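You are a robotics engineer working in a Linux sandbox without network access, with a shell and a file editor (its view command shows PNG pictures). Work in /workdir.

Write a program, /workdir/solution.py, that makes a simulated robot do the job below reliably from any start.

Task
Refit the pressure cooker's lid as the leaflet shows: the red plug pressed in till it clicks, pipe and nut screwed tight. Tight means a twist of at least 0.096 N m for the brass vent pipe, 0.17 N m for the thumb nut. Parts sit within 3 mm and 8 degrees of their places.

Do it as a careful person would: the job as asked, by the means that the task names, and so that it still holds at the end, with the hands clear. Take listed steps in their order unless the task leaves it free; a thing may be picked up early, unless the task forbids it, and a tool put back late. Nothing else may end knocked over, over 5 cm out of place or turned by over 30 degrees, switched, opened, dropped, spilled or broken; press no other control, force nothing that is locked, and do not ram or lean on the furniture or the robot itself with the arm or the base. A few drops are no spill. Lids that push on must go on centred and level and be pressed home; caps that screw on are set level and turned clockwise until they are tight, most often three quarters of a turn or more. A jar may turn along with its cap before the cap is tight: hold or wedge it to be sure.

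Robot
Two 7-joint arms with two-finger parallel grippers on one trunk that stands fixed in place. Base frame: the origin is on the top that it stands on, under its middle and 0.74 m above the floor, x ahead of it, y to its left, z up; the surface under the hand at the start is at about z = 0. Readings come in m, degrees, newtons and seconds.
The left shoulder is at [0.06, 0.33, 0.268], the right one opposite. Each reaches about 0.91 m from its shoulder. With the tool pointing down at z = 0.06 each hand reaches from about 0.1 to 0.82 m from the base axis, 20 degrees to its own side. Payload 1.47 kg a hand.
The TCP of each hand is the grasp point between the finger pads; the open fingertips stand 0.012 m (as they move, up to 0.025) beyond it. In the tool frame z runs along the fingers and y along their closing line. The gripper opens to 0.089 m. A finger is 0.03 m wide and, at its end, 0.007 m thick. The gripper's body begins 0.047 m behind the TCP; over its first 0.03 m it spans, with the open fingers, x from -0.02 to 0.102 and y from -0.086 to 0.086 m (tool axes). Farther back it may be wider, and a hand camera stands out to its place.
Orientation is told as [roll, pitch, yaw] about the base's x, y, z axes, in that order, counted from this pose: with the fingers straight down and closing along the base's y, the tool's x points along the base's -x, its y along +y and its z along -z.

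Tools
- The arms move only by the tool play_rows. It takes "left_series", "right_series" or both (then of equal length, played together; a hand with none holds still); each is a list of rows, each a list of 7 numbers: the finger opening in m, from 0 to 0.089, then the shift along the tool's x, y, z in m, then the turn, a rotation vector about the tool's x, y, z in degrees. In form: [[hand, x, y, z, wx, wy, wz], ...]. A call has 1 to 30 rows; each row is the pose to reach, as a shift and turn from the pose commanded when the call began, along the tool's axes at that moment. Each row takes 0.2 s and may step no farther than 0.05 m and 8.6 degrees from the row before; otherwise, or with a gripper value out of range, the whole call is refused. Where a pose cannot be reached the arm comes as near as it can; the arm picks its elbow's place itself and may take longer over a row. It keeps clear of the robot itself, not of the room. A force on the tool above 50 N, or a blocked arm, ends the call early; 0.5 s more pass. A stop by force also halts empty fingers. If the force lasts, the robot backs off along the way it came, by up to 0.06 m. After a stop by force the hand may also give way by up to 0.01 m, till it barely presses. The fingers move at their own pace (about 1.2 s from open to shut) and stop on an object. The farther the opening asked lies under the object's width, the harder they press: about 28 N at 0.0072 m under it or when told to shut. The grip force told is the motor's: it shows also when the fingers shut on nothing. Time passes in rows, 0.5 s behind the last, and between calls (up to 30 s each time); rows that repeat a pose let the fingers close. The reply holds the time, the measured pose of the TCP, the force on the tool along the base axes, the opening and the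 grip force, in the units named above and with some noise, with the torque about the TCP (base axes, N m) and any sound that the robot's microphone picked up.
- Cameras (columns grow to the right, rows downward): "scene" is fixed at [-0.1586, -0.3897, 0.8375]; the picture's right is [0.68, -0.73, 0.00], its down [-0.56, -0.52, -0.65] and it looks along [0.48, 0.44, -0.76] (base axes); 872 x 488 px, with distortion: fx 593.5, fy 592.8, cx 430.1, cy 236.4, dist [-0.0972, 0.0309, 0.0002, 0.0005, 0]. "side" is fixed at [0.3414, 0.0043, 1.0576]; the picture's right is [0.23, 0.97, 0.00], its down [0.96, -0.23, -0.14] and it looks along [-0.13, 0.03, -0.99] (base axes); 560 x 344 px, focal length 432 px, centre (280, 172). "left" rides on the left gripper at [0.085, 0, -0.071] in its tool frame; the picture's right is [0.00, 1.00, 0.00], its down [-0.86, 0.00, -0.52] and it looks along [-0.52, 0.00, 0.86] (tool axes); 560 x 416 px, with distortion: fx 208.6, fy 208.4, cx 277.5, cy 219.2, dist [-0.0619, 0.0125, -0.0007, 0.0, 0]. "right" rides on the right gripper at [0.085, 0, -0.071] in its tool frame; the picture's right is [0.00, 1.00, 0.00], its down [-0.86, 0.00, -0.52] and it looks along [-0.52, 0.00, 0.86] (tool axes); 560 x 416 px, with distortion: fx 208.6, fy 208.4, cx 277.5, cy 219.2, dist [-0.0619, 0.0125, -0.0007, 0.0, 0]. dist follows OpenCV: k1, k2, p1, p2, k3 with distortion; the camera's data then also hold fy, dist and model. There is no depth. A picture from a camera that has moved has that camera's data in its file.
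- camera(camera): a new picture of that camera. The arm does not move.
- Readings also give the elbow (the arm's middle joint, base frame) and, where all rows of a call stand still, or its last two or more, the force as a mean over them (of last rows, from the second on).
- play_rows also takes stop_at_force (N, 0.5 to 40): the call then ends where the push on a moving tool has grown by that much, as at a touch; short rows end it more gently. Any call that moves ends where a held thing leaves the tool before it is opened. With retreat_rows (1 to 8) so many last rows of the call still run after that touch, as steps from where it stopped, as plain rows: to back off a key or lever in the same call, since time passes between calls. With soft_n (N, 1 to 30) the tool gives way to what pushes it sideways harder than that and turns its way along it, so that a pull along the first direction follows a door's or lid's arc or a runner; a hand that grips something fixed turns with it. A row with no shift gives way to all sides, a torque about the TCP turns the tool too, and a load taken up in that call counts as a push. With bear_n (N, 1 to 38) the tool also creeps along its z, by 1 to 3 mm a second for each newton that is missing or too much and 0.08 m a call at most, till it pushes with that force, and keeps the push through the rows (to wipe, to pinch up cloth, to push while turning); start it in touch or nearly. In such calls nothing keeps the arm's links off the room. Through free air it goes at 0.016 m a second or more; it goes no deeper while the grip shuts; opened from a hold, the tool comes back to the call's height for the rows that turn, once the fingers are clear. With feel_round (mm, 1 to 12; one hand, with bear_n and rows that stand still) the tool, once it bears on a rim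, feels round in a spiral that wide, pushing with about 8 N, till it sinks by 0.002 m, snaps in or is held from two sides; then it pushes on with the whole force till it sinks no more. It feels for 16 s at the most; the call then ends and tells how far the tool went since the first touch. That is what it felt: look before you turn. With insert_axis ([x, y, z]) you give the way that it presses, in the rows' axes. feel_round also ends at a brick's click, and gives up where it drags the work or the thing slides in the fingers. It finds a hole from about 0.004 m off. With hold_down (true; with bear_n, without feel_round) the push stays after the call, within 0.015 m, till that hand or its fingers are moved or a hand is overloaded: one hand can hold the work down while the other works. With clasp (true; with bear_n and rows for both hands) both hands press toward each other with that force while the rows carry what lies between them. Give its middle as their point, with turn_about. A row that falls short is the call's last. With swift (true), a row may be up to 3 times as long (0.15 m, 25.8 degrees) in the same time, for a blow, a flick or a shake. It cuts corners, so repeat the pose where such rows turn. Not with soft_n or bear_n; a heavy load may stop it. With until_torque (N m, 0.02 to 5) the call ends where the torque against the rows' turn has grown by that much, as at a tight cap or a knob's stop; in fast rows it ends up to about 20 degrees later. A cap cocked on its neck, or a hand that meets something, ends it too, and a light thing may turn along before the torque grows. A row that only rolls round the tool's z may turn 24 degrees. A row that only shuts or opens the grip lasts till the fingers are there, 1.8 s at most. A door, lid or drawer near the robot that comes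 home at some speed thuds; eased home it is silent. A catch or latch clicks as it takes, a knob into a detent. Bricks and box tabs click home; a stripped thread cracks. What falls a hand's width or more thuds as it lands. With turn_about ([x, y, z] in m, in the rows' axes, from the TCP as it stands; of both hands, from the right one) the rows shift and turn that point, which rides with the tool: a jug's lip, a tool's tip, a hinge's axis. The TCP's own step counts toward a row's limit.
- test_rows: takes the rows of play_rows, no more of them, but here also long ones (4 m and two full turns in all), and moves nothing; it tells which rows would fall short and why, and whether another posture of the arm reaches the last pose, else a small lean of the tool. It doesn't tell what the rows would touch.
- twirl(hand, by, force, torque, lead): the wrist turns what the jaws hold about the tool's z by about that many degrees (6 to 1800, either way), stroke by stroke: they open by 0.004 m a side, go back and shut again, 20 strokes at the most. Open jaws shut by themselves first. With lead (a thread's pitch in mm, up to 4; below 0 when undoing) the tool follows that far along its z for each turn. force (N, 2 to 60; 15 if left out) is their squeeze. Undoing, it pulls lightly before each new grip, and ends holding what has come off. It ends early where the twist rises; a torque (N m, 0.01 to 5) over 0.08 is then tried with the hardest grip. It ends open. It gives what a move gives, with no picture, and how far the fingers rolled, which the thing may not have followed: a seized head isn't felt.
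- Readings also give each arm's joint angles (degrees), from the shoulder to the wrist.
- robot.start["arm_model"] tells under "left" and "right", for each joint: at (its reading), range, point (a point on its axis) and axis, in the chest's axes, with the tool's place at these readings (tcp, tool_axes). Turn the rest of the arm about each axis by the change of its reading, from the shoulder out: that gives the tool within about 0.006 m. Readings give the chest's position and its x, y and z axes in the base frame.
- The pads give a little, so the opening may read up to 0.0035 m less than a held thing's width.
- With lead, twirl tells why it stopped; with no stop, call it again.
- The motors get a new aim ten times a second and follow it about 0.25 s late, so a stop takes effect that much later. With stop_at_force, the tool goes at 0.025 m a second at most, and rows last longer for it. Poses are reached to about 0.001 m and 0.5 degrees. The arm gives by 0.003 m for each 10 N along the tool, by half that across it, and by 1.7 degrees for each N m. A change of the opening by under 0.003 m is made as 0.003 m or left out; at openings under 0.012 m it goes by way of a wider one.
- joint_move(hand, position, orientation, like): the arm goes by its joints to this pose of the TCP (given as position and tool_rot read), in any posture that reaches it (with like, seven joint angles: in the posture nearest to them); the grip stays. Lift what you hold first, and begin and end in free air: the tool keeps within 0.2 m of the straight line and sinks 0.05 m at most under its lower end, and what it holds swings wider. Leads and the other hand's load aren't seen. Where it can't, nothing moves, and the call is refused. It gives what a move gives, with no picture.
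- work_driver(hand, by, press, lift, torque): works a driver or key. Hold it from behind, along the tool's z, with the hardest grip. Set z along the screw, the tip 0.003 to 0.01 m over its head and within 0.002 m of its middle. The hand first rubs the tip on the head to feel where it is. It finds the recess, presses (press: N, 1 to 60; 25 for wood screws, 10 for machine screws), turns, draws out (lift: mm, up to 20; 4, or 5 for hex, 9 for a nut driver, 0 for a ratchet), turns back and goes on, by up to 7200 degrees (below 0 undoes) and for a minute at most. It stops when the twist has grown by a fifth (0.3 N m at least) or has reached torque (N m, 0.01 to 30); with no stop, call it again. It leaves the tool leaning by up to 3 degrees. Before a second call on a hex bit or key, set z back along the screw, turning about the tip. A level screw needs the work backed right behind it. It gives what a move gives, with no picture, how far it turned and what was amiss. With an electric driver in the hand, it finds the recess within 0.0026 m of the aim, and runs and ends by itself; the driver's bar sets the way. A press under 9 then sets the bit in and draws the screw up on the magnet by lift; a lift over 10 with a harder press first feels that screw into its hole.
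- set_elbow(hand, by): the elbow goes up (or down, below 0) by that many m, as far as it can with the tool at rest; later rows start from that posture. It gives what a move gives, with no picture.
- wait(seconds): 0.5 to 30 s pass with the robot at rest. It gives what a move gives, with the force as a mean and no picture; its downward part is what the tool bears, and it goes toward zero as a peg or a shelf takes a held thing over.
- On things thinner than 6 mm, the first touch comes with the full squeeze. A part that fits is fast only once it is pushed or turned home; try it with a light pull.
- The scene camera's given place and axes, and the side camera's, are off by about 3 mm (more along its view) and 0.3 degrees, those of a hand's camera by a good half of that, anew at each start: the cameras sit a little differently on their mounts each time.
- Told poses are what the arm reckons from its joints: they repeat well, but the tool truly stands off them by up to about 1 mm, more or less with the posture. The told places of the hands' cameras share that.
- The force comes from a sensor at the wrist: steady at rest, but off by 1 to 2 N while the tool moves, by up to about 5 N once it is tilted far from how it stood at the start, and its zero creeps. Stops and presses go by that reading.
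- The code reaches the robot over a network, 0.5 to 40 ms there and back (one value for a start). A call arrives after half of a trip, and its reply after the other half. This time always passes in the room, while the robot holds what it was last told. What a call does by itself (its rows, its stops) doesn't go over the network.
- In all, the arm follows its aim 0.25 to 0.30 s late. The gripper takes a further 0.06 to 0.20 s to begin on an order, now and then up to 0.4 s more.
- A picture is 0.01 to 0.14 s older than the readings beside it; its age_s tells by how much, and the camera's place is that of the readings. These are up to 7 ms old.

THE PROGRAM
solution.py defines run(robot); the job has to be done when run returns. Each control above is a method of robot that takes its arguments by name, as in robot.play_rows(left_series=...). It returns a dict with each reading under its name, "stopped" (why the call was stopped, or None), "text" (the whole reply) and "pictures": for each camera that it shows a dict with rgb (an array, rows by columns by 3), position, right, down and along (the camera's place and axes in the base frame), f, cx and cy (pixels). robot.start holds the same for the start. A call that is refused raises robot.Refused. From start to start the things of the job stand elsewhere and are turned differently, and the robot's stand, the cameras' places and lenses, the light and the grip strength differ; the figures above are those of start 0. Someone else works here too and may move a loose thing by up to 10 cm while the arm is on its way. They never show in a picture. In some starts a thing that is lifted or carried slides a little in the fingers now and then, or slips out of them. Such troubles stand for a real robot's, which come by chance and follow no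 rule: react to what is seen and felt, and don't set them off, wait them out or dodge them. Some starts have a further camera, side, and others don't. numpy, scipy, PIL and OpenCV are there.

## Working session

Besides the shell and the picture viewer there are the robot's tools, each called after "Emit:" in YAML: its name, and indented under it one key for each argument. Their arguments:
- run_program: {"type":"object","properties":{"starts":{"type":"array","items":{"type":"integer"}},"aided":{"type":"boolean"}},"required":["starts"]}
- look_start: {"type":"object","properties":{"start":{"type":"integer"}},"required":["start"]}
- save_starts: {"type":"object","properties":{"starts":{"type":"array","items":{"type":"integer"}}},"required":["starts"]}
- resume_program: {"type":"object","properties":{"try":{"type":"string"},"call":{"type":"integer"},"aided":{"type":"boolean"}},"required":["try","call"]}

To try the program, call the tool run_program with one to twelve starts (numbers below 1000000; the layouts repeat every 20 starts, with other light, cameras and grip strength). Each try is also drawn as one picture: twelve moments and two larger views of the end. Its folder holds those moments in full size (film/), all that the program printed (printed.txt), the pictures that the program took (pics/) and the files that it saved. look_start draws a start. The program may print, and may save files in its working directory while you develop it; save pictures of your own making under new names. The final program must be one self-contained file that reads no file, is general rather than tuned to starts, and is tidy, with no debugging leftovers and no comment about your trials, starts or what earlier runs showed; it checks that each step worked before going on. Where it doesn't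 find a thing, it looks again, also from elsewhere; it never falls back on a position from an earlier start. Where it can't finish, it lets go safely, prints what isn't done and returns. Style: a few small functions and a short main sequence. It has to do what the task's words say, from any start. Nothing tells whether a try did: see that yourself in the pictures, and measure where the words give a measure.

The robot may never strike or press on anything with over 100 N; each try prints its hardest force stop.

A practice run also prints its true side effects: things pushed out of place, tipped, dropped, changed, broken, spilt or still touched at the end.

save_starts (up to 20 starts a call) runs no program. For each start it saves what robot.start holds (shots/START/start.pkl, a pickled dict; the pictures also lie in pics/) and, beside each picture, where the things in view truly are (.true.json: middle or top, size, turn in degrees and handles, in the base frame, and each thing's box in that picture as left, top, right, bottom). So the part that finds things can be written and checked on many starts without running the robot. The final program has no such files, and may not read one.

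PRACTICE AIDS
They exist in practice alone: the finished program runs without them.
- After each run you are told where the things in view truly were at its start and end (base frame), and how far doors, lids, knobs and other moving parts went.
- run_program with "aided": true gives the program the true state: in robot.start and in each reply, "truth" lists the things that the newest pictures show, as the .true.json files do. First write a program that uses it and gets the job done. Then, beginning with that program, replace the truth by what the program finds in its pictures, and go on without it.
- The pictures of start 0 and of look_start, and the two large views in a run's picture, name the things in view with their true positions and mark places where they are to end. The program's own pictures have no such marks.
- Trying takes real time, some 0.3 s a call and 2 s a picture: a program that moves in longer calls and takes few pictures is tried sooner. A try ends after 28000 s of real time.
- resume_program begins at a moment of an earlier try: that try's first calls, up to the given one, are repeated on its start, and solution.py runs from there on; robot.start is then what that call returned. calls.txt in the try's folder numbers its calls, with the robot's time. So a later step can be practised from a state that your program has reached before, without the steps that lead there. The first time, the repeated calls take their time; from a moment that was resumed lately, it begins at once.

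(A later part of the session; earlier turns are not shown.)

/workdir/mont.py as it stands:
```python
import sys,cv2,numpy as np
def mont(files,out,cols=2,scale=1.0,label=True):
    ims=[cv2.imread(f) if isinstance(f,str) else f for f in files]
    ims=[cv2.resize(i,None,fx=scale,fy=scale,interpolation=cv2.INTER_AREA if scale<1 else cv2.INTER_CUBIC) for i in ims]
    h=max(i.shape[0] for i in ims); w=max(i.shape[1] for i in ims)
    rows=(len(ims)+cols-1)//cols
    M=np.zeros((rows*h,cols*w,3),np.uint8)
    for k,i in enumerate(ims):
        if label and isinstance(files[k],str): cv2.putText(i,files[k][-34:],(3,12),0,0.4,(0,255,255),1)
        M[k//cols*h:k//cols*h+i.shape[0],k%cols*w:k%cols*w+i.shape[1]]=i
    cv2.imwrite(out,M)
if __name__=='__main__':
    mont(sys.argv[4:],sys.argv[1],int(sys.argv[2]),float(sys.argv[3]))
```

Emit:
run_program:
  starts: [2,3,4,5,10,12]
  aided: true

```text
start 2: the program ran to its end; ended at 823 s after 597 calls; force stops 1, the hardest at 50 N; side effects: none; picture: runs/024_start2/film.png
truly, at the start (base frame, m): small cooker lid middle [0.219, -0.011, 0.03], turned -34.0 degrees; yellow pressure pin middle [0.458, 0.173, 0.011], turned 97.0 degrees; valve weight middle [0.151, 0.241, 0.016], turned -131.0 degrees; black lid handle middle [0.226, -0.208, 0.008], turned 28.0 degrees; red safety plug middle [0.393, 0.094, 0.01], turned 16.0 degrees; brass vent pipe middle [0.467, 0.087, 0.01], turned 43.0 degrees; thumb nut middle [0.185, -0.392, 0.007], turned -152.0 degrees; valve board middle [0.28, 0.22, 0.009], turned -90.0 degrees; leaflet middle [0.624, -0.109, 0.133], turned -92.0 degrees
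truly, at the end (base frame, m): small cooker lid middle [0.224, -0.012, 0.03], turned -43.0 degrees; yellow pressure pin middle [0.217, 0.034, 0.038], turned 43.0 degrees; valve weight middle [0.224, -0.012, 0.066], turned -72.0 degrees; black lid handle middle [0.226, -0.208, 0.008], turned 28.0 degrees; red safety plug middle [0.177, -0.01, 0.038], turned -32.0 degrees; brass vent pipe middle [0.224, -0.012, 0.047], turned 134.0 degrees; thumb nut middle [0.185, -0.392, 0.007], turned -152.0 degrees
Setback: the handle is not in the fingers
Setback: the handle is not in the fingers
Setback: the handle is not in the fingers
Setback: the handle is not in the fingers
Setback: the handle is not in the fingers
Not done: handle, nut.
c395 the handle is not in the fingers | c444 the handle is not in the fingers | c493 the handle is not in the fingers | c541 the handle is not in the fingers | c592 the handle is not in the fingers
END calls 597 tests 87 t 823 real 1173 cpu 64

start 3: the program ran to its end; ended at 851 s after 596 calls; force stops 0; side effects: none; picture: runs/024_start3/film.png
truly, at the start (base frame, m): small cooker lid middle [0.255, -0.092, 0.03], turned 153.0 degrees; yellow pressure pin middle [0.047, -0.102, 0.011], turned 38.0 degrees; valve weight middle [0.314, 0.088, 0.016], turned -30.0 degrees; black lid handle middle [0.214, -0.373, 0.008], turned 31.0 degrees; red safety plug middle [0.384, 0.091, 0.01], turned -93.0 degrees; brass vent pipe middle [0.118, 0.085, 0.01], turned -19.0 degrees; thumb nut middle [0.374, -0.369, 0.007], turned -173.0 degrees; leaflet middle [0.534, -0.1, 0.133], turned -90.0 degrees; valve board middle [0.18, 0.17, 0.009], turned -90.0 degrees
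truly, at the end (base frame, m): small cooker lid middle [0.259, -0.095, 0.03], turned 149.0 degrees; yellow pressure pin middle [0.275, -0.139, 0.038], turned -37.0 degrees; valve weight middle [0.26, -0.095, 0.066], turned -35.0 degrees; black lid handle middle [0.215, -0.376, 0.008], turned 30.0 degrees; red safety plug middle [0.306, -0.088, 0.038], turned 87.0 degrees; brass vent pipe middle [0.259, -0.095, 0.047], turned 96.0 degrees; thumb nut middle [0.374, -0.369, 0.007], turned -173.0 degrees
Setback: the plug has slid in the fingers
Setback: the plug has slid in the fingers
Setback: the pin is out of reach
Setback: the handle is not in the fingers
Setback: the handle is not in the fingers
Setback: the handle is not in the fingers
Setback: the handle is not in the fingers
Setback: the handle is not in the fingers
Not done: handle, nut.
c73 the plug has slid in the fingers | c100 the plug has slid in the fingers | c179 the pin is out of reach | c413 the handle is not in the fingers | c457 the handle is not in the fingers | c502 the handle is not in the fingers | c546 the handle is not in the fingers | c591 the handle is not in the fingers
END calls 596 tests 61 t 851 real 1222 cpu 63

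start 4: the program ran to its end; ended at 181 s after 116 calls; force stops 0; side effects: none; picture: runs/024_start4/film.png
truly, at the start (base frame, m): small cooker lid middle [0.393, -0.11, 0.03], turned -145.0 degrees; yellow pressure pin middle [0.195, -0.092, 0.011], turned -37.0 degrees; valve weight middle [0.303, 0.317, 0.016], turned -132.0 degrees; black lid handle middle [0.45, -0.399, 0.008], turned 87.0 degrees; red safety plug middle [0.167, -0.034, 0.01], turned -33.0 degrees; brass vent pipe middle [0.218, 0.185, 0.01], turned 112.0 degrees; thumb nut middle [0.34, -0.281, 0.007], turned -132.0 degrees; leaflet middle [0.634, -0.15, 0.133], turned -90.0 degrees; valve board middle [0.28, 0.12, 0.009], turned -90.0 degrees
truly, at the end (base frame, m): small cooker lid middle [0.391, -0.109, 0.03], turned -144.0 degrees; yellow pressure pin middle [0.437, -0.112, 0.038], turned -68.0 degrees; valve weight middle [0.303, 0.317, 0.016], turned -132.0 degrees; black lid handle middle [0.45, -0.399, 0.008], turned 87.0 degrees; red safety plug middle [0.402, -0.064, 0.038], turned -69.0 degrees; brass vent pipe middle [0.218, 0.185, 0.01], turned 112.0 degrees; thumb nut middle [0.34, -0.281, 0.007], turned -132.0 degrees
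Setback: the pipe is out of reach
Setback: the pipe is out of reach
Setback: the pipe is out of reach
Setback: the pipe is out of reach
Setback: the pipe is out of reach
Not done: pipe, weight, handle, nut.
c113 the pipe is out of reach | c113 the pipe is out of reach | c113 the pipe is out of reach | c113 the pipe is out of reach | c113 the pipe is out of reach
END calls 116 tests 6 t 181 real 282 cpu 20

start 5: the program ran to its end; ended at 519 s after 391 calls; force stops 0; side effects: none; picture: runs/024_start5/film.png
truly, at the start (base frame, m): small cooker lid middle [0.339, 0.082, 0.03], turned 83.0 degrees; yellow pressure pin middle [0.07, 0.121, 0.011], turned 139.0 degrees; valve weight middle [0.179, 0.094, 0.016], turned 166.0 degrees; black lid handle middle [0.231, -0.146, 0.008], turned 104.0 degrees; red safety plug middle [0.294, 0.41, 0.01], turned -139.0 degrees; brass vent pipe middle [0.161, 0.285, 0.01], turned -86.0 degrees; thumb nut middle [0.396, -0.127, 0.007], turned 51.0 degrees; leaflet middle [0.578, 0.047, 0.133], turned -93.0 degrees; valve board middle [0.23, 0.32, 0.009], turned -90.0 degrees
truly, at the end (base frame, m): small cooker lid middle [0.338, 0.081, 0.03], turned 82.0 degrees; yellow pressure pin middle [0.313, -0.091, 0.006], turned 142.0 degrees; valve weight middle [0.179, 0.094, 0.016], turned 166.0 degrees; black lid handle middle [0.231, -0.146, 0.008], turned 104.0 degrees; red safety plug middle [0.363, 0.041, 0.038], turned 163.0 degrees; brass vent pipe middle [0.161, 0.285, 0.01], turned -86.0 degrees; thumb nut middle [0.396, -0.127, 0.007], turned 51.0 degrees
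Setback: the pin is not in the fingers
Setback: the pin is out of reach
Setback: the pin is out of reach
Setback: no good grip on the pin
Setback: no good grip on the pin
Not done: pin, pipe, weight, handle, nut.
c100 the pin is not in the fingers | c153 the pin is out of reach | c211 the pin is out of reach | c304 no good grip on the pin | c387 no good grip on the pin
END calls 391 tests 86 t 519 real 660 cpu 39

start 10: the program ran to its end; ended at 678 s after 489 calls; force stops 0; side effects: none; picture: runs/024_start10/film.png
truly, at the start (base frame, m): small cooker lid middle [0.422, 0.068, 0.03], turned 95.0 degrees; yellow pressure pin middle [0.418, 0.236, 0.011], turned -15.0 degrees; valve weight middle [0.185, 0.304, 0.016], turned 83.0 degrees; black lid handle middle [0.388, -0.152, 0.008], turned 104.0 degrees; red safety plug middle [0.276, 0.111, 0.01], turned -72.0 degrees; brass vent pipe middle [0.409, 0.359, 0.01], turned 128.0 degrees; thumb nut middle [0.464, -0.144, 0.007], turned -5.0 degrees; valve board middle [0.28, 0.32, 0.009], turned -90.0 degrees; leaflet middle [0.636, 0.033, 0.133], turned -90.0 degrees
truly, at the end (base frame, m): small cooker lid middle [0.421, 0.065, 0.03], turned 84.0 degrees; yellow pressure pin middle [0.388, 0.033, 0.038], turned -55.0 degrees; valve weight middle [0.422, 0.065, 0.066], turned 134.0 degrees; black lid handle middle [0.433, 0.178, 0.038], turned 84.0 degrees; red safety plug middle [0.447, 0.026, 0.038], turned -76.0 degrees; brass vent pipe middle [0.421, 0.065, 0.047], turned 144.0 degrees; thumb nut middle [0.429, 0.135, 0.053], turned 97.0 degrees
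The lid is refitted.

END calls 489 tests 61 t 678 real 1210 cpu 42

start 12: the program ran to its end; ended at 245 s after 179 calls; force stops 0; side effects: none; picture: runs/024_start12/film.png
truly, at the start (base frame, m): small cooker lid middle [0.253, 0.078, 0.03], turned -88.0 degrees; yellow pressure pin middle [0.339, 0.211, 0.011], turned -26.0 degrees; valve weight middle [0.278, 0.217, 0.016], turned -157.0 degrees; black lid handle middle [0.126, -0.112, 0.008], turned -16.0 degrees; red safety plug middle [0.298, 0.267, 0.01], turned -7.0 degrees; brass vent pipe middle [0.244, 0.339, 0.01], turned -32.0 degrees; thumb nut middle [0.253, -0.063, 0.007], turned 161.0 degrees; leaflet middle [0.478, 0.068, 0.133], turned -94.0 degrees; valve board middle [0.18, 0.32, 0.009], turned -90.0 degrees
truly, at the end (base frame, m): small cooker lid middle [0.254, 0.077, 0.03], turned -88.0 degrees; yellow pressure pin middle [0.283, 0.114, 0.038], turned -26.0 degrees; valve weight middle [0.278, 0.217, 0.016], turned -157.0 degrees; black lid handle middle [0.126, -0.112, 0.008], turned -16.0 degrees; red safety plug middle [0.223, 0.111, 0.038], turned -121.0 degrees; brass vent pipe middle [0.244, 0.339, 0.01], turned -32.0 degrees; thumb nut middle [0.253, -0.063, 0.007], turned 161.0 degrees
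Setback: the pipe is out of reach
Setback: the pipe is out of reach
Setback: the pipe is out of reach
Setback: the pipe is out of reach
Setback: the pipe is out of reach
Not done: pipe, weight, handle, nut.
c175 the pipe is out of reach | c176 the pipe is out of reach | c177 the pipe is out of reach | c178 the pipe is out of reach | c179 the pipe is out of reach
END calls 179 tests 19 t 244 real 345 cpu 33
```

```bash
cd /workdir && grep -n -A14 "fit weight" runs/024_start2/log.txt | cut -c1-220 | head -60; echo; grep -n "stopped\|50 N\|force" runs/024_start2/log.txt | grep -v "bear_n\|stop_at" | head
```

```text
124:c358 t457 fit weight -> None 
125-c362 t465   test: right hand would fall short: row 19, 20 (row 19: joint 2, 4 at its end (1 is at the shoulder); short by 0.008 m and 0.0 degrees; a
126-c363 t465   test: left hand would fall short: row 16, 17, 18 (row 16: the arm would meet the other arm; short by 0.078 m and 12.0 degrees; no clear 
127-c364 t465   test: left hand would fall short: row 16, 17, 18 (row 16: the arm would meet the other arm; short by 0.037 m and 1.0 degrees; no clear p
128-c366 t465 plan handle False -> (R Move(grip[261.7 -189.4 28.0 208.3 0] goal[370.0 -300.0 8.0 95.5 0] 0)) 
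129-c376 t483 find lid list -> True [225.0 -14.0 13.2 317.6 0] <lid 224 -12 f0 y-43 t0> [0.75]
130-c376 t483 calibrate R -> None [-0.0015  0.0001  0.001   0.0016  0.0003 -0.0001] [224.2 -13.5 13.2 317.2 0] <lid 224 -12 f0 y-43 t0>
131-c377 t483   test: right hand would fall short: row 13, 14 (row 13: joint 2, 4 at its end (1 is at the shoulder); short by 0.008 m and 0.0 degrees; a
132-c381 t495   test: left hand would fall short: row 16, 17, 18 (row 16: the arm would meet the other arm; short by 0.078 m and 12.0 degrees; no clear 
133-c382 t495   test: left hand would fall short: row 16, 17, 18 (row 16: the arm would meet the other arm; short by 0.037 m and 1.0 degrees; no clear p
134-c384 t495 plan handle False -> (R Move(grip[261.7 -189.4 28.0 208.3 0] goal[370.0 -300.0 8.0 95.5 0] 0)) 
135-c389 t503 find handle list -> True [226.6 -208.0 8.0 28.7 0] <handle 226 -208 f0 y28 t0> [0.85]
136-c395 t512 SETBACK the handle is not in the fingers
137-c425 t559 find lid list -> True [224.3 -13.4 13.2 318.0 0] <lid 224 -12 f0 y-43 t0> [0.71]
138-c425 t559 find handle list -> True [226.0 -208.4 8.0 28.4 0] <handle 226 -208 f0 y28 t0> [0.81, 0.0, 0.0, 0.0, 0.0]
```

```bash
cd /workdir && cat runs/024_start4/log.txt | cut -c1-220 | tail -32; echo; cat runs/024_start12/log.txt | cut -c1-220 | tail -40
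```

```text
c52 t81 calibrate R -> None [0.0007 0.0013 0.0027 0.0014 0.0006 0.    ] [393.9 -109.5 13.2 215.4 0] <lid 393 -110 f0 y-145 t0>
c54 t81 plan plug False -> (R Move(grip[168.4 -32.0 34.5 255.0 0] goal[405.9 -64.2 38.5 -37.5 0] 0)) 
c59 t90 find plug list -> True [168.6 -33.4 9.5 0.0 0] <plug 167 -34 f0 y-33 t0> [0.83]
c65 t98 pick R plug -> Move(grip[168.5 -33.2 34.8 254.9 -0] goal[405.9 -64.2 38.5 -37.5 0] 0) w 0.0176
c69 t103 sight_lid R View -> True [393.9 -109.2 13.2 215.4 0] <lid 393 -110 f0 y-145 t0> agree 0.68
c69 t103 aim -> [405.1 -62.4 63.8 217.4 -0] <plug 405 -65 f104 y-70 t1>[406.5 -64.2 113.0 -37.3 -0] off [0.2 1.4]
c72 t107      {'stop_at_force': 3} [405.7 -62.3  69.2] -142.4 F [0.3, 0.2, 0.3] Mz 0.01 gap 0.0181 r 4: the force on the tool changed by as
c73 t110      {'bear_n': 6} [406.1 -62.8  68.5] -142.5 F [-0.7, -1.7, 7.0] Mz 0.02 gap 0.0181 
c74 t126      {'bear_n': 7, 'feel_round': 3} [403.2 -64.   63.4] -142.5 F [3.6, -0.8, 9.0] Mz 0.02 gap 0.0181 
c74 t126 insert [405.1 -62.4 63.8 217.4 -0] -> True [403.2 -64.0 63.4 217.5 1]
c80 t134      {'stop_at_force': 2.5} [406.1 -63.9  72.7] -142.4 F [0.5, 0.1, 1.5] Mz 0.0 gap 0.0 r 7: the force on the tool changed by as
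c80 t134 touch R plug -> 0.0007 
c81 t135      {'bear_n': 15} [406.9 -63.8  72.3] -142.4 F [-2.6, -1.3, 14.7] Mz 0.01 gap 0.0 
c82 t136 HEARD snap
c82 t136      {'bear_n': 25} [406.8 -63.9  71.3] -142.4 F [-7.1, -3.0, 23.4] Mz 0.03 gap 0.0 
c84 t138 fit plug -> None 
c86 t138 plan pin False -> (R Move(grip[195.8 -89.1 36.5 240.0 0] goal[440.6 -112.8 37.5 -30.3 0] 0)) 
c91 t144 find pin list -> True [196.2 -91.5 10.5 0.0 0] <pin 195 -92 f0 y-37 t0> [0.84]
c97 t152 pick R pin -> Move(grip[196.4 -91.6 36.3 240.0 0] goal[440.6 -112.8 37.5 -30.3 0] 0) w 0.0132
c101 t156 sight_lid R View -> True [392.3 -109.6 13.2 216.2 0] <lid 391 -110 f0 y-144 t0> agree 0.64
c101 t156 aim -> [438.2 -112.0 63.3 209.7 0] <pin 439 -113 f101 y-67 t3>[440.1 -112.2 111.8 -30.1 0] off [-0.8  1.1]
c106 t163      {'stop_at_force': 3} [ 438.5 -112.1   69.9] -150.6 F [0.3, 0.3, 0.4] Mz -0.01 gap 0.0128 r 4: the force on the tool changed by as
c107 t166      {'bear_n': 6} [ 438.5 -111.1   63. ] -150.6 F [-1.9, -0.9, 6.2] Mz 0.0 gap 0.0128 
c107 t166 insert [438.2 -112.0 63.3 209.7 0] -> True [438.5 -111.1 63.0 209.4 -0]
c112 t172      {'stop_at_force': 2.5} [ 439.5 -112.6   72.2] -150.6 F [-0.2, 0.0, 1.4] Mz 0.0 gap 0.0 r 7: the force on the tool changed by as
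c112 t172 touch R pin -> -0.0008 
c113 t173 fit pin -> None 
c113 t173 SETBACK the pipe is out of reach
c113 t173 SETBACK the pipe is out of reach
c113 t173 SETBACK the pipe is out of reach
c113 t173 SETBACK the pipe is out of reach
c113 t173 SETBACK the pipe is out of reach

c103 t162 aim -> [220.9 112.4 63.4 126.5 0] <plug 220 112 f104 y-121 t1>[220.4 112.5 113.1 246.5 0] off [0.7 0.6]
c108 t168      {'stop_at_force': 3} [221.3 112.7  68.6] 126.5 F [0.0, 0.5, -0.4] Mz 0.0 gap 0.018 r 4: the force on the tool changed by as
c109 t170      {'bear_n': 6} [221.4 111.9  63.2] 126.4 F [-1.2, 2.6, 6.3] Mz 0.01 gap 0.018 
c109 t170 insert [220.9 112.4 63.4 126.5 0] -> True [221.4 111.9 63.2 126.4 0]
c114 t177      {'stop_at_force': 2.5} [220.1 112.7  72.6] 126.4 F [0.6, 0.7, 0.7] Mz 0.01 gap 0.0 r 7: the force on the tool changed by as
c114 t177 touch L plug -> 0.0006 
c115 t178      {'bear_n': 15} [220.6 112.4  72.3] 126.3 F [-3.5, 3.8, 14.6] Mz 0.01 gap 0.0 
c116 t180 HEARD snap
c116 t180      {'bear_n': 25} [221.1 111.4  71.3] 126.4 F [-4.6, 8.2, 26.2] Mz 0.02 gap 0.0 
c118 t181 fit plug -> None 
c120 t181 plan pin False -> (L Move(grip[340.4 210.8 31.6 164.2 20] goal[370.0 420.0 6.5 466.2 90] 0)) 
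c125 t187 find pin list -> True [333.2 209.2 6.5 27.8 90] <pin 339 211 f0 y-26 t0> [0.79]
c125 t187 pick L pin -> None w 0.0267
c127 t187 plan pin False -> (L Move(grip[336.9 211.1 28.0 27.8 0] goal[370.0 420.0 6.5 466.2 90] 0)) 
c133 t195 find pin list -> True [346.1 214.1 6.5 201.3 90] <pin 339 211 f0 y-26 t0> [0.84]
c133 t195 pick L pin -> None w 0.0267
c135 t195 plan pin False -> (L Move(grip[341.2 212.1 31.6 201.3 20] goal[370.0 420.0 6.5 466.2 90] 0)) 
c142 t204 find pin list -> True [338.0 210.6 10.5 0.0 0] <pin 339 211 f0 y-26 t0> [0.81]
c142 t204 pick L pin -> None w 0.0267
c144 t204 plan pin False -> (L Move(grip[338.0 210.6 36.5 135.0 0] goal[280.4 114.6 37.5 720.7 0] 0)) 
c150 t210 find pin list -> True [338.0 210.6 10.5 0.0 0] <pin 339 211 f0 y-26 t0> [0.86]
c158 t220 pick L pin -> Move(grip[338.5 211.5 36.5 135.3 -0] goal[280.4 114.6 37.5 720.7 0] 0) w 0.0128
c162 t224 sight_lid L View -> True [253.0 75.7 13.2 632.4 0] <lid 254 76 f0 y-88 t0> agree 0.71
c162 t224 aim -> [282.4 114.4 63.5 136.0 -0] <pin 281 115 f102 y-26 t1>[280.7 114.8 112.7 720.5 0] off [-0.2  0.8]
c165 t228      {'stop_at_force': 3} [282.4 113.9  70.6] 135.8 F [-0.1, 0.1, -0.4] Mz 0.0 gap 0.0128 r 4: the force on the tool changed by as
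c166 t230      {'bear_n': 6} [283.  114.2  63.4] 135.8 F [-2.5, 1.7, 6.3] Mz 0.01 gap 0.0128 
c166 t230 insert [282.4 114.4 63.5 136.0 -0] -> True [283.0 114.2 63.4 135.8 -0]
c171 t237      {'stop_at_force': 2.5} [281.8 112.3  72.2] 135.9 F [-0.3, 0.5, 0.4] Mz 0.02 gap 0.0 r 7: the force on the tool changed by as
c171 t237 touch L pin -> -0.0008 
c172 t238 fit pin -> None 
c173 t238   test: left hand would fall short: row 8, 9, 10, 11, 12 (row 8: joint 2, 4 at its end (1 is at the shoulder); short by 0.026 m and 3.0 de
c175 t244 SETBACK the pipe is out of reach
c176 t244   test: left hand would fall short: row 12, 13, 14, 15, 16 (row 12: joint 2, 4 at its end (1 is at the shoulder); short by 0.01 m and 2.0 
c176 t244 SETBACK the pipe is out of reach
c177 t244   test: left hand would fall short: row 12, 13, 14, 15, 16 (row 12: joint 2, 4 at its end (1 is at the shoulder); short by 0.01 m and 2.0 
c177 t244 SETBACK the pipe is out of reach
c178 t244   test: left hand would fall short: row 12, 13, 14, 15, 16 (row 12: joint 2, 4 at its end (1 is at the shoulder); short by 0.01 m and 2.0 
c178 t244 SETBACK the pipe is out of reach
c179 t244   test: left hand would fall short: row 12, 13, 14, 15, 16 (row 12: joint 2, 4 at its end (1 is at the shoulder); short by 0.01 m and 2.0 
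c179 t244 SETBACK the pipe is out of reach
```

```bash
cd /workdir && ls runs/024_start2 && sed -n 390,398p runs/024_start2/calls.txt | cut -c1-400; cat sv.py; cat lay.py | head -50
```

```text
calls.txt
film
film.png
log.txt
pics
printed.txt
solution.py
views.pkl
390 504.1 s play_rows
391 505.1 s play_rows
392 506.1 s play_rows
393 508.8 s play_rows
394 509.8 s play_rows
395 511.5 s play_rows
396 512.6 s play_rows
397 513.8 s play_rows
398 514.6 s play_rows
"""sv.py RUN calls... : crops of stored views about the tool's target, with the believed things drawn in"""
import sys,glob,pickle
exec(open('p1.py').read()+open('p2.py').read()+open('p3.py').read())
from mont import mont
def views(run): return pickle.load(open(glob.glob(f'runs/{run}*/views.pkl')[0],'rb'))
def mk(d):
    return View(d['picture'],d['mount'],[placed(p,d['pose']) for p in finger_boxes(d['width'])+([] if d['load'] is None else [d['load']])])
def crop(v,c=(280,219),r=110,sc=2.5,lines=(),gamma=.7):
    im=cv2.copyMakeBorder(v.picture['rgb'][:,:,::-1],r,r,r,r,cv2.BORDER_CONSTANT)
    x,y=int(np.clip(c[0],0,559)),int(np.clip(c[1],0,415))
    im=cv2.resize(im[y:y+2*r,x:x+2*r],None,fx=sc,fy=sc,interpolation=cv2.INTER_CUBIC); im=np.uint8(255*(im/255.)**gamma)
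    for P in lines:
        for u in (v.pixels(P)-[x-r,y-r]+.5)*sc-.5: cv2.circle(im,(int(round(u[0])),int(round(u[1]))),1,(0,255,0),-1)
    return im
if __name__=='__main__':
    D=views(sys.argv[1]); o=[]
    print([d['call'] for d in D])
    for c in sys.argv[2:]:
        d=min(D,key=lambda d:abs(d['call']-int(c))); im=crop(mk(d)); cv2.putText(im,str(d['call']),(5,20),0,.7,(0,255,255),2); o.append(im)
    mont(o,'v/a.png',3)
from truth import *
import cv2
from mont import mont
def draw(s,sc=420):
    T=truth(s); W=int(1.3*sc); H=int(.8*sc)
    im=np.full((H,W,3),255,np.uint8)
    P=lambda x,y:(int((.65-y)*sc),int((.7-x)*sc))
    def rect(c,yaw,l,w,col):
        a=np.radians(yaw);u=np.array([np.cos(a),np.sin(a)]);v=np.array([-u[1],u[0]])
        pts=np.array([P(*(c+u*i*l/2+v*j*w/2)) for i,j in((1,1),(1,-1),(-1,-1),(-1,1))]);cv2.polylines(im,[pts],True,col,1)
    for b in((0,0,.05),(.06,.33,.065),(.06,-.33,.065)): cv2.circle(im,P(*b[:2]),int(b[2]*sc),(120,120,120),-1)
    col=dict(plug=(0,0,255),pin=(0,200,230),pipe=(0,120,200),weight=(0,0,0),nut=(150,150,0))
    for n,t in T.items():
        c=np.array(t['centre'][:2])
        if n=='lid':
            cv2.circle(im,P(*c),int(.09*sc),(90,90,90),1); a=np.radians(t['yaw']); rect(c+.1135*np.array([np.cos(a),np.sin(a)]),t['yaw'],.163,.03,(0,200,0))
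        elif n in('handle','board','leaflet'): rect(c,t['yaw'],*t['size'][:2],(0,0,0) if n!='board' else (0,100,160))
        else: cv2.circle(im,P(*c),5,col[n],-1); 
    cv2.putText(im,str(s),(5,20),0,.7,(0,0,0),2)
    return im
if __name__=='__main__':
    mont([draw(s,300) for s in range(20)],'v/a.png',4)
    for s in range(20):
        T=truth(s); print(s,' '.join('%s(%.2f,%.2f%s)'%(n[:3],*T[n]['centre'][:2],'' if T[n]['tilt']==0 else ' t%d'%T[n]['tilt']) for n in('lid','plug','pin','pipe','weight','handle','nut') if n in T))
```

View /workdir/runs/024_start2/film.png

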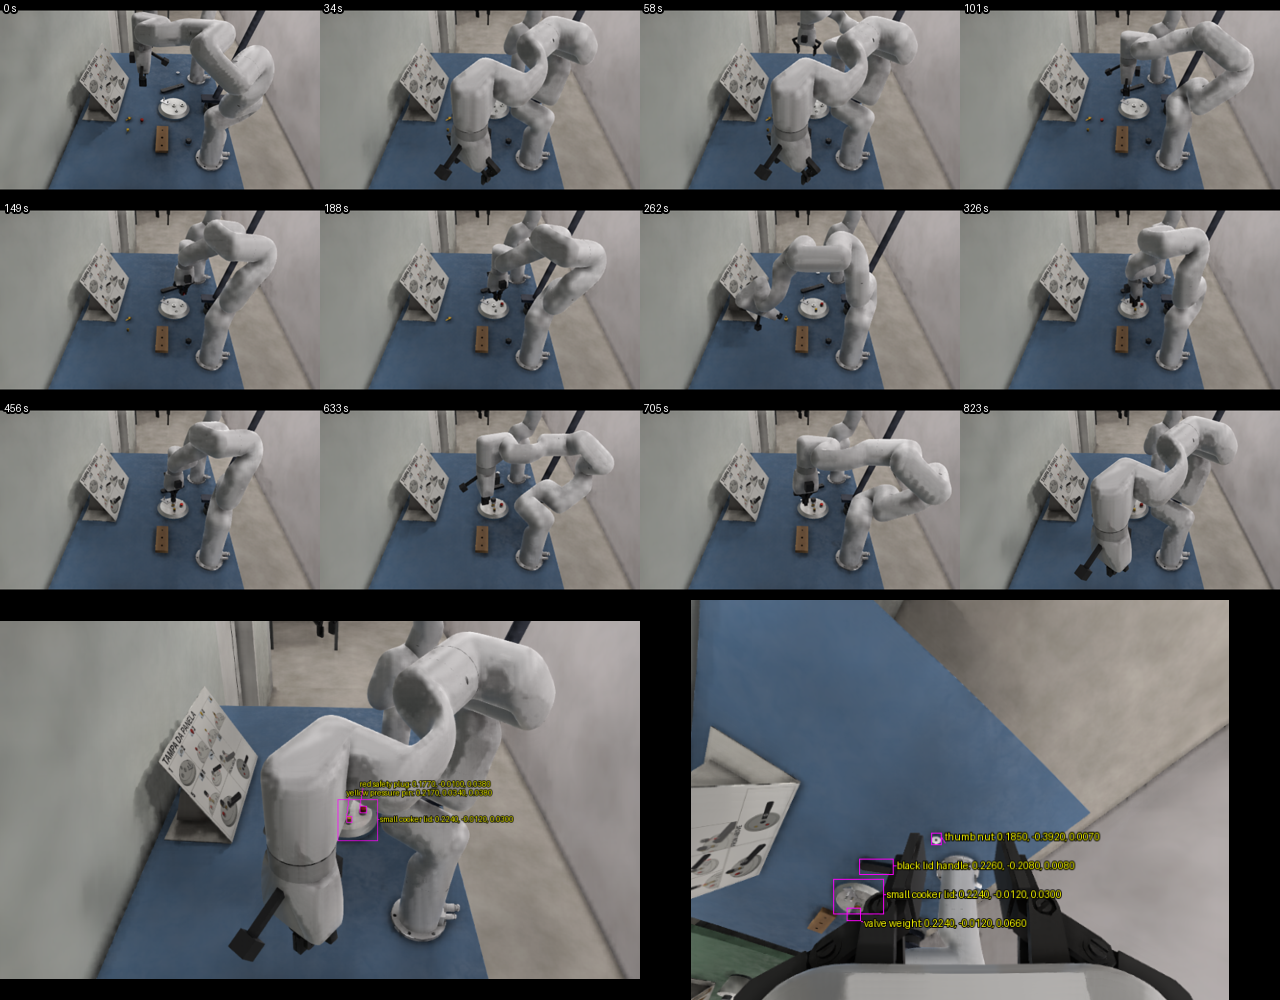

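```bash
cd /workdir && grep -h "pick . handle" runs/02*/log.txt runs/023_start0/printed.txt | cut -c1-200; grep -n "{}" runs/024_start2/log.txt | cut -c1-220; grep -B12 -A6 -n "{}" runs/024_start2/log.txt | cut -c1-220 | head -50; grep -n -i "stop" runs/024_start2/calls.txt | head
```

```text
c350 t462 pick R handle -> Move(grip[398.9 -199.7 28.5 283.3 0] goal[428.1 176.0 38.0 89.8 0] 0) w 0.0281
c366 t520 pick R handle -> Move(grip[415.2 -216.6 27.8 280.6 0] goal[168.9 30.3 38.0 117.3 0] 0) w 0.0281
```

```bash
cd /workdir && head -75 runs/024_start3/log.txt | cut -c1-200
```

```text
c40 t58 find lid list -> True [255.1 -91.3 13.2 153.3 0] <lid 255 -92 f0 y153 t0> [0.33, 0.77, 0.0, 0.0, 0.37]
c40 t58 find plug list -> True [385.2 91.4 9.5 0.0 0] <plug 384 91 f0 y-93 t0> [0.51, 0.0, 0.0, 0.0, 0.0]
c40 t58 find pipe list -> True [119.6 87.4 9.3 328.8 90] <pipe 118 85 f0 y-19 t90> [0.48, 0.0, 0.38, 0.0, 0.0]
c40 t58 find pin list -> True [45.1 -103.0 6.5 142.2 90] <pin 47 -102 f0 y38 t0> [0.58, 0.0, 0.0, 0.0, 0.0]
c40 t58 find handle list -> True [214.0 -374.5 8.0 30.7 0] <handle 214 -373 f0 y31 t0> [0.72, 0.0, 0.0, 0.39, 0.0]
c40 t58 find weight list -> True [315.0 90.0 16.0 0.0 0] <weight 314 88 f0 y-30 t0> [0.6, 0.28, 0.0, 0.0, 0.0]
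c40 t58 find nut list -> True [375.0 -371.3 7.0 0.0 0] <nut 374 -369 f0 y-173 t0> [0.7, 0.52, 0.45, 0.62, 0.56]
c44 t76 plan plug False -> (L Move(grip[385.2 91.4 34.5 135.0 0] goal[300.8 -80.7 38.5 -14.6 0] 0)) 
c54 t94 find lid list -> True [255.1 -89.4 13.2 152.9 0] <lid 255 -92 f0 y153 t0> [0.72]
c54 t94 calibrate L -> None [ 0.0027  0.0015 -0.0026 -0.0043  0.0015  0.0007] [255.3 -91.3 13.2 152.7 0] <lid 255 -92 f0 y153 t0>
c56 t94 plan plug False -> (L Move(grip[385.2 91.4 34.5 135.0 0] goal[301.1 -81.1 38.5 -14.6 0] 0)) 
c61 t104 find plug list -> True [384.1 91.4 9.5 0.0 0] <plug 384 91 f0 y-93 t0> [0.79]
c69 t113 pick L plug -> Move(grip[383.9 91.5 34.4 135.4 -0] goal[301.1 -81.1 38.5 -14.6 0] 0) w 0.0177
c73 t117 sight_lid L View -> True [255.5 -91.3 13.2 152.6 0] <lid 255 -92 f0 y153 t0> agree 0.81
c73 t117 off [ 0.0031 -0.0008] [301.6 -81.2 114.3 -14.5 0] ['<plug 302 -81 f105 y-107 t0>']
c73 t117 SETBACK the plug has slid in the fingers
c78 t125      {'stop_at_force': 2.5} [249.5  59.8  34.5] -144.8 F [-0.4, 0.3, 1.0] Mz 0.01 gap 0.0177 r 5: the force on the tool changed by as
c80 t127 put_down -> None 
c82 t127 plan plug False -> (L Move(grip[250.0 60.0 34.5 120.0 0] goal[301.3 -81.3 38.5 0.4 0] 0)) 
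c88 t134 find plug list -> True [251.1 60.0 9.5 0.0 0] <plug 250 59 f0 y-13 t0> [0.81]
c96 t143 pick L plug -> Move(grip[251.5 59.8 34.8 120.0 0] goal[301.3 -81.3 38.5 0.4 0] 0) w 0.0181
c100 t147 sight_lid L View -> True [255.5 -91.6 13.2 512.7 0] <lid 255 -92 f0 y153 t0> agree 0.81
c100 t147 off [ 0.0033 -0.0011] [301.0 -81.2 113.7 0.1 0] ['<plug 302 -81 f105 y-4 t1>']
c100 t147 SETBACK the plug has slid in the fingers
c105 t155      {'stop_at_force': 2.5} [249.9  61.   34.2] -144.7 F [-0.1, 0.2, 0.9] Mz 0.01 gap 0.0173 r 5: the force on the tool changed by as
c107 t157 put_down -> None 
c109 t157 plan plug False -> (L Move(grip[250.0 60.0 34.5 120.0 0] goal[301.3 -81.4 38.5 0.4 0] 0)) 
c115 t164 find plug list -> True [251.1 60.0 9.5 0.0 0] <plug 250 60 f0 y91 t0> [0.83]
c125 t176 pick L plug -> Move(grip[251.4 60.2 34.4 120.2 0] goal[301.3 -81.4 38.5 0.4 0] 0) w 0.0173
c129 t180 sight_lid L View -> True [255.7 -91.4 13.2 512.8 0] <lid 255 -92 f0 y153 t0> agree 0.81
c129 t180 aim -> [300.4 -80.8 63.4 120.6 0] <plug 302 -81 f104 y91 t1>[301.3 -81.7 113.5 0.5 0] off [-1.3 -1. ]
c134 t186      {'stop_at_force': 3} [300.6 -80.8  63.1] 120.7 F [-0.7, -0.4, 1.3] Mz 0.01 gap 0.0181 r 4: the force on the tool changed by as
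c134 t186 insert [300.4 -80.8 63.4 120.6 0] -> True [300.6 -80.8 63.1 120.7 -0]
c139 t192      {'stop_at_force': 2.5} [301.5 -81.2  72. ] 120.8 F [-0.5, -0.4, 1.0] Mz 0.01 gap 0.0 r 7: the force on the tool changed by as
c139 t192 touch L plug -> -0.0000 
c140 t194      {'bear_n': 15} [302.2 -82.6  72. ] 120.8 F [-3.3, 5.2, 16.5] Mz 0.01 gap 0.0 
c141 t195 HEARD snap
c141 t195      {'bear_n': 25} [303.2 -84.2  70.7] 120.8 F [-3.6, 4.4, 24.3] Mz 0.01 gap 0.0 
c143 t197 fit plug -> None 
c148 t205 plan pin False -> (R Move(grip[42.5 -101.1 31.6 322.2 20] goal[310.0 -240.0 6.5 -70.2 90] 0)) 
c158 t221 find lid list -> True [256.8 -94.2 13.2 153.2 0] <lid 256 -93 f0 y153 t0> [0.72]
c158 t221 calibrate R -> None [-0.0003  0.0011  0.0007 -0.0032  0.0005  0.005 ] [256.7 -94.6 13.2 152.3 0] <lid 256 -93 f0 y153 t0>
c159 t221   test: right hand would fall short: row 9 (row 9: the arm would meet the robot's body; short by 0.014 m and 0.0 degrees; another posture 
c160 t221   test: right hand would fall short: row 16 (row 16: the arm would meet the robot's body; short by 0.052 m and 0.0 degrees; another postur
c161 t221   test: right hand would fall short: row 9, 10 (row 9: the arm would meet the robot's body; short by 0.036 m and 0.0 degrees; another post
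c163 t221   test: right hand would fall short: row 8, 9, 10, 11, 12, 13, 14, 15, 16, 17 (row 8: joint 2, 4 at its end (1 is at the shoulder); short 
c164 t221   test: right hand would fall short: row 8, 9, 10, 11, 12, 13, 14, 15, 16, 17, 19 (row 8: joint 2, 4 at its end (1 is at the shoulder); sh
c165 t221 plan pin False -> (R Move(grip[52.8 -109.0 30.6 322.2 50] goal[340.0 -300.0 6.5 96.1 90] 0)) 
c170 t235 find pin list -> True [40.8 -102.7 6.5 44.8 90] <pin 47 -102 f0 y38 t0> [0.78]
c170 t235 pick R pin -> None w 0.0268
c171 t235   test: right hand would fall short: row 3, 4, 5, 6, 7, 8, 9, 10, 11, 12, 13, 14, 15, 16, 17, 18, 19 (row 3: the arm would meet the robot'
c172 t235   test: right hand would fall short: row 3, 4, 5, 6, 7, 8, 9, 10, 11, 12, 13, 14, 15, 16, 17, 18, 19 (row 3: the arm would meet the robot'
c173 t235   test: right hand would fall short: row 3, 4, 5, 6, 7, 8, 9, 10, 11, 12, 13, 14, 15, 16, 17, 18, 19 (row 3: the arm would meet the robot'
c174 t235   test: right hand would fall short: row 19 (row 19: the arm would meet the robot's body; short by 0.008 m and 0.0 degrees; another postur
c179 t245   test: left hand would fall short: row 14, 15, 16, 17 (row 14: the arm would meet the other arm; short by 0.052 m and 8.0 degrees; anothe
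c179 t245 SETBACK the pin is out of reach
c180 t245   test: right hand would fall short: row 24, 25 (row 24: the arm would meet the robot's body; short by 0.019 m and 0.0 degrees; another po
c182 t245   test: right hand would fall short: row 13, 14, 15, 16, 17, 18, 19, 20 (row 13: joint 1, 4 at its end (1 is at the shoulder); short by 0.
c183 t245   test: right hand would fall short: row 13, 14, 15, 16, 17, 18, 19, 20 (row 13: joint 1, 4 at its end (1 is at the shoulder); short by 0.
c184 t245   test: right hand would fall short: row 13, 14, 15, 16, 17, 18, 19, 20, 21 (row 13: joint 1, 4 at its end (1 is at the shoulder); short b
c185 t245   test: right hand would fall short: row 13, 14, 15, 16, 17, 18, 19, 20 (row 13: joint 1, 4 at its end (1 is at the shoulder); short by 0.
c186 t245   test: right hand would fall short: row 14, 15, 16, 17, 18, 19, 20, 21 (row 14: joint 1, 4 at its end (1 is at the shoulder); short by 0.
c187 t245   test: right hand would fall short: row 13, 14, 15, 16, 17, 18, 19, 20, 21 (row 13: joint 1, 4 at its end (1 is at the shoulder); short b
c188 t245   test: right hand would fall short: row 13, 14, 15, 16, 17, 18, 19, 20, 21 (row 13: joint 4 at its end (1 is at the shoulder); short by 0
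c189 t245   test: right hand would fall short: row 13, 14, 15, 16, 17, 18, 19, 20 (row 13: joint 1, 4 at its end (1 is at the shoulder); short by 0.
c190 t245   test: right hand would fall short: row 13, 14, 15, 16, 17, 18, 19, 20 (row 13: joint 1, 4 at its end (1 is at the shoulder); short by 0.
c191 t245   test: right hand would fall short: row 14, 15, 16, 17, 18, 19, 20, 21 (row 14: joint 4 at its end (1 is at the shoulder); short by 0.084
c192 t245   test: right hand would fall short: row 24 (row 24: the arm would meet the robot's body; short by 0.007 m and 0.0 degrees; another postur
c194 t245 plan pin False -> (R Move(grip[43.1 -100.4 31.6 404.8 -20] goal[310.0 -240.0 6.5 -70.2 90] 0)) 
c200 t260 find pin list -> True [47.0 -103.2 10.5 0.0 0] <pin 47 -102 f0 y38 t0> [0.87]
c200 t260 pick R pin -> None w 0.0268
c202 t260 plan pin False -> (R Move(grip[47.0 -103.2 36.5 360.0 0] goal[274.6 -137.9 37.5 -78.2 0] 0)) 
c208 t265 find pin list -> True [47.1 -103.3 10.5 0.0 0] <pin 47 -102 f0 y38 t0> [0.9]
c214 t274 pick R pin -> Move(grip[46.9 -103.6 36.4 359.7 0] goal[274.6 -137.9 37.5 -78.2 0] 0) w 0.0131
c218 t279 sight_lid R View -> True [256.7 -94.6 13.2 152.4 0] <lid 256 -93 f0 y153 t0> agree 0.83
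```

```bash
cd /workdir && cat runs/024_start5/log.txt | grep -v "test:" | cut -c1-200 | sed -n '1,200p' | awk 'NR>14' | head -75
```

```text
c72 t118 aim -> [363.7 41.2 63.7 136.7 0] <plug 363 44 f104 y162 t0>[364.0 43.3 113.3 -58.7 0] off [ 1.  -1.8]
c77 t126      {'stop_at_force': 3} [363.5  41.3  63.4] 136.5 F [-0.4, 0.2, 1.9] Mz 0.0 gap 0.018 r 4: the force on the tool changed by as
c77 t126 insert [363.7 41.2 63.7 136.7 0] -> True [363.5 41.3 63.4 136.5 0]
c82 t132      {'stop_at_force': 2.5} [364.7  43.6  72.6] 136.6 F [-0.4, -0.1, 1.3] Mz 0.01 gap 0.0 r 7: the force on the tool changed by as
c82 t132 touch L plug -> 0.0006 
c83 t134      {'bear_n': 15} [365.4  43.1  72.5] 136.6 F [-4.8, 3.6, 16.8] Mz -0.01 gap 0.0 
c84 t135 HEARD snap
c84 t135      {'bear_n': 25} [365.4  42.6  71.2] 136.6 F [-5.3, 5.9, 22.1] Mz -0.02 gap 0.0 
c86 t137 fit plug -> None 
c88 t137 plan pin False -> (L Move(grip[70.6 120.5 36.5 120.0 0] goal[304.9 50.7 37.5 11.2 0] 0)) 
c93 t143 find pin list -> True [71.3 121.8 10.5 0.0 0] <pin 70 121 f0 y139 t0> [0.87]
c100 t153 SETBACK the pin is not in the fingers
c132 t205 find lid list -> True [339.0 81.8 13.2 82.5 0] <lid 338 81 f0 y82 t0> [0.8]
c132 t205 find pin list -> True [99.4 160.1 6.5 317.0 90] <pin 106 161 f0 y138 t90> [0.63, 0.0, 0.0, 0.0, 0.0]
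c137 t215 plan pin False -> (L Move(grip[103.2 156.5 31.6 137.0 -20] goal[400.0 330.0 6.5 450.0 90] 0)) 
c142 t222 find pin list -> True [106.1 162.3 6.5 226.3 90] <pin 106 161 f0 y138 t90> [0.88]
c142 t222 pick L pin -> None w 0.0268
c153 t231 SETBACK the pin is out of reach
c161 t231 plan pin False -> (L Move(grip[112.8 169.3 30.6 46.3 50] goal[400.0 330.0 6.5 270.0 90] 0)) 
c167 t240 find pin list -> True [99.5 161.3 6.5 311.9 90] <pin 106 161 f0 y138 t90> [0.8]
c167 t240 pick L pin -> None w 0.0268
c178 t249 plan pin False -> (R Move(grip[103.0 157.4 31.6 311.9 20] goal[310.0 -90.0 6.5 313.8 90] 0)) 
c188 t267 find lid list -> True [340.0 80.6 13.2 85.0 0] <lid 338 81 f0 y82 t0> [0.73]
c188 t267 calibrate R -> None [ 0.0006  0.0022 -0.0028 -0.0034 -0.0008 -0.0004] [339.3 80.6 13.2 82.4 0] <lid 338 81 f0 y82 t0>
c194 t278 plan pin False -> (L Move(grip[103.0 157.4 31.6 131.9 -20] goal[400.0 330.0 6.5 450.0 90] 0)) 
c199 t286 find pin list -> True [100.2 155.4 6.5 47.6 90] <pin 106 161 f0 y138 t90> [0.87]
c199 t286 pick L pin -> None w 0.0268
c211 t294 SETBACK the pin is out of reach
c214 t294 plan pin False -> (L Move(grip[114.2 170.8 28.6 47.6 55] goal[400.0 330.0 10.5 450.0 0] 0)) 
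c220 t303 find pin list -> True [99.6 161.1 6.5 310.6 90] <pin 106 161 f0 y138 t90> [0.79]
c220 t303 pick L pin -> None w 0.0268
c231 t312 plan pin False -> (R Move(grip[103.0 157.1 31.6 310.6 20] goal[310.0 -90.0 6.5 313.8 90] 0)) 
c237 t322 find pin list -> True [101.0 160.2 6.5 312.3 90] <pin 106 161 f0 y138 t90> [0.82]
c243 t331 pick R pin -> Move(grip[104.3 156.2 32.0 312.5 20] goal[310.0 -90.0 6.5 313.8 90] 0) w 0.0132
c248 t338      {'stop_at_force': 2.5} [314.  -94.1  33.6] -45.8 F [-0.1, -0.2, 0.9] Mz 0.0 gap 0.0128 r 5: the force on the tool changed by as
c250 t340 put_down -> None 
c252 t340 plan pin False -> (R Move(grip[324.5 -105.1 28.6 313.8 55] goal[310.0 -90.0 10.5 313.8 0] 0)) 
c258 t345 find pin list -> True [313.2 -91.5 6.5 234.6 90] <pin 313 -91 f-1 y142 t90> [0.88]
c258 t345 pick R pin -> None w 0.0272
c266 t354 plan pin False -> (R Move(grip[310.7 -95.0 28.0 234.6 0] goal[310.0 -90.0 6.5 313.8 90] 0)) 
c272 t363 find pin list -> True [312.7 -98.1 6.5 141.1 90] <pin 313 -91 f-1 y142 t90> [0.78]
c272 t363 pick R pin -> None w 0.0272
c278 t370 plan pin False -> (L Move(grip[296.4 -85.0 28.6 141.1 55] goal[310.0 -60.0 10.5 212.7 0] 0)) 
c284 t380 find pin list -> True [307.4 -96.2 6.5 50.8 90] <pin 313 -91 f-1 y142 t90> [0.87]
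c284 t380 pick L pin -> None w 0.0268
c290 t394 plan pin False -> (R Move(grip[310.1 -92.9 28.0 230.8 0] goal[310.0 -90.0 6.5 133.8 90] 0)) 
c296 t402 find pin list -> True [305.1 -92.6 6.5 318.1 90] <pin 313 -91 f-1 y142 t90> [0.75]
c296 t402 pick R pin -> None w 0.0272
c298 t402 plan pin False -> (R Move(grip[320.6 -106.6 28.6 318.1 55] goal[310.0 -90.0 10.5 -46.2 0] 0)) 
c304 t410 find pin list -> True [314.2 -91.3 6.5 227.2 90] <pin 313 -91 f-1 y142 t90> [0.88]
c304 t410 pick R pin -> None w 0.0272
c304 t410 SETBACK no good grip on the pin
c313 t419 plan pin False -> (R Move(grip[311.3 -94.4 28.0 227.2 0] goal[310.0 -90.0 6.5 -46.2 90] 0)) 
c319 t427 find pin list -> True [312.2 -99.1 6.5 134.2 90] <pin 313 -91 f-1 y142 t90> [0.75]
c319 t427 pick R pin -> None w 0.0272
c325 t435 plan pin False -> (L Move(grip[297.7 -84.1 28.6 134.2 55] goal[310.0 -60.0 10.5 -147.3 0] 0)) 
c331 t445 find pin list -> True [313.4 -89.4 6.5 230.2 90] <pin 313 -91 f-1 y142 t90> [0.89]
c331 t445 pick L pin -> None w 0.0268
c339 t453 plan pin False -> (R Move(grip[310.6 -92.7 28.0 230.2 0] goal[310.0 -90.0 6.5 -46.2 90] 0)) 
c345 t461 find pin list -> True [307.0 -93.8 6.5 322.5 90] <pin 313 -91 f-1 y142 t90> [0.76]
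c345 t461 pick R pin -> None w 0.0272
c347 t461 plan pin False -> (R Move(grip[323.6 -106.5 28.6 322.5 55] goal[310.0 -90.0 10.5 -46.2 0] 0)) 
c353 t469 find pin list -> True [308.2 -98.4 6.5 51.6 90] <pin 313 -91 f-1 y142 t90> [0.87]
c353 t469 pick R pin -> None w 0.0272
c355 t469 plan pin False -> (R Move(grip[310.9 -95.0 28.0 231.6 0] goal[310.0 -90.0 6.5 133.8 90] 0)) 
c361 t477 find pin list -> True [312.3 -98.6 6.5 139.8 90] <pin 313 -91 f-1 y142 t90> [0.77]
c361 t477 pick R pin -> None w 0.0272
c367 t484 plan pin False -> (L Move(grip[296.3 -85.1 28.6 139.8 55] goal[310.0 -60.0 10.5 212.7 0] 0)) 
c373 t494 find pin list -> True [313.2 -89.7 6.5 230.5 90] <pin 313 -91 f-1 y142 t90> [0.85]
c373 t494 pick L pin -> None w 0.0268
c381 t503 plan pin False -> (R Move(grip[310.5 -93.0 28.0 230.5 0] goal[310.0 -90.0 6.5 313.8 90] 0)) 
c387 t511 find pin list -> True [305.8 -92.9 6.5 319.2 90] <pin 313 -91 f-1 y142 t90> [0.76]
c387 t511 pick R pin -> None w 0.0272
c387 t511 SETBACK no good grip on the pin
```

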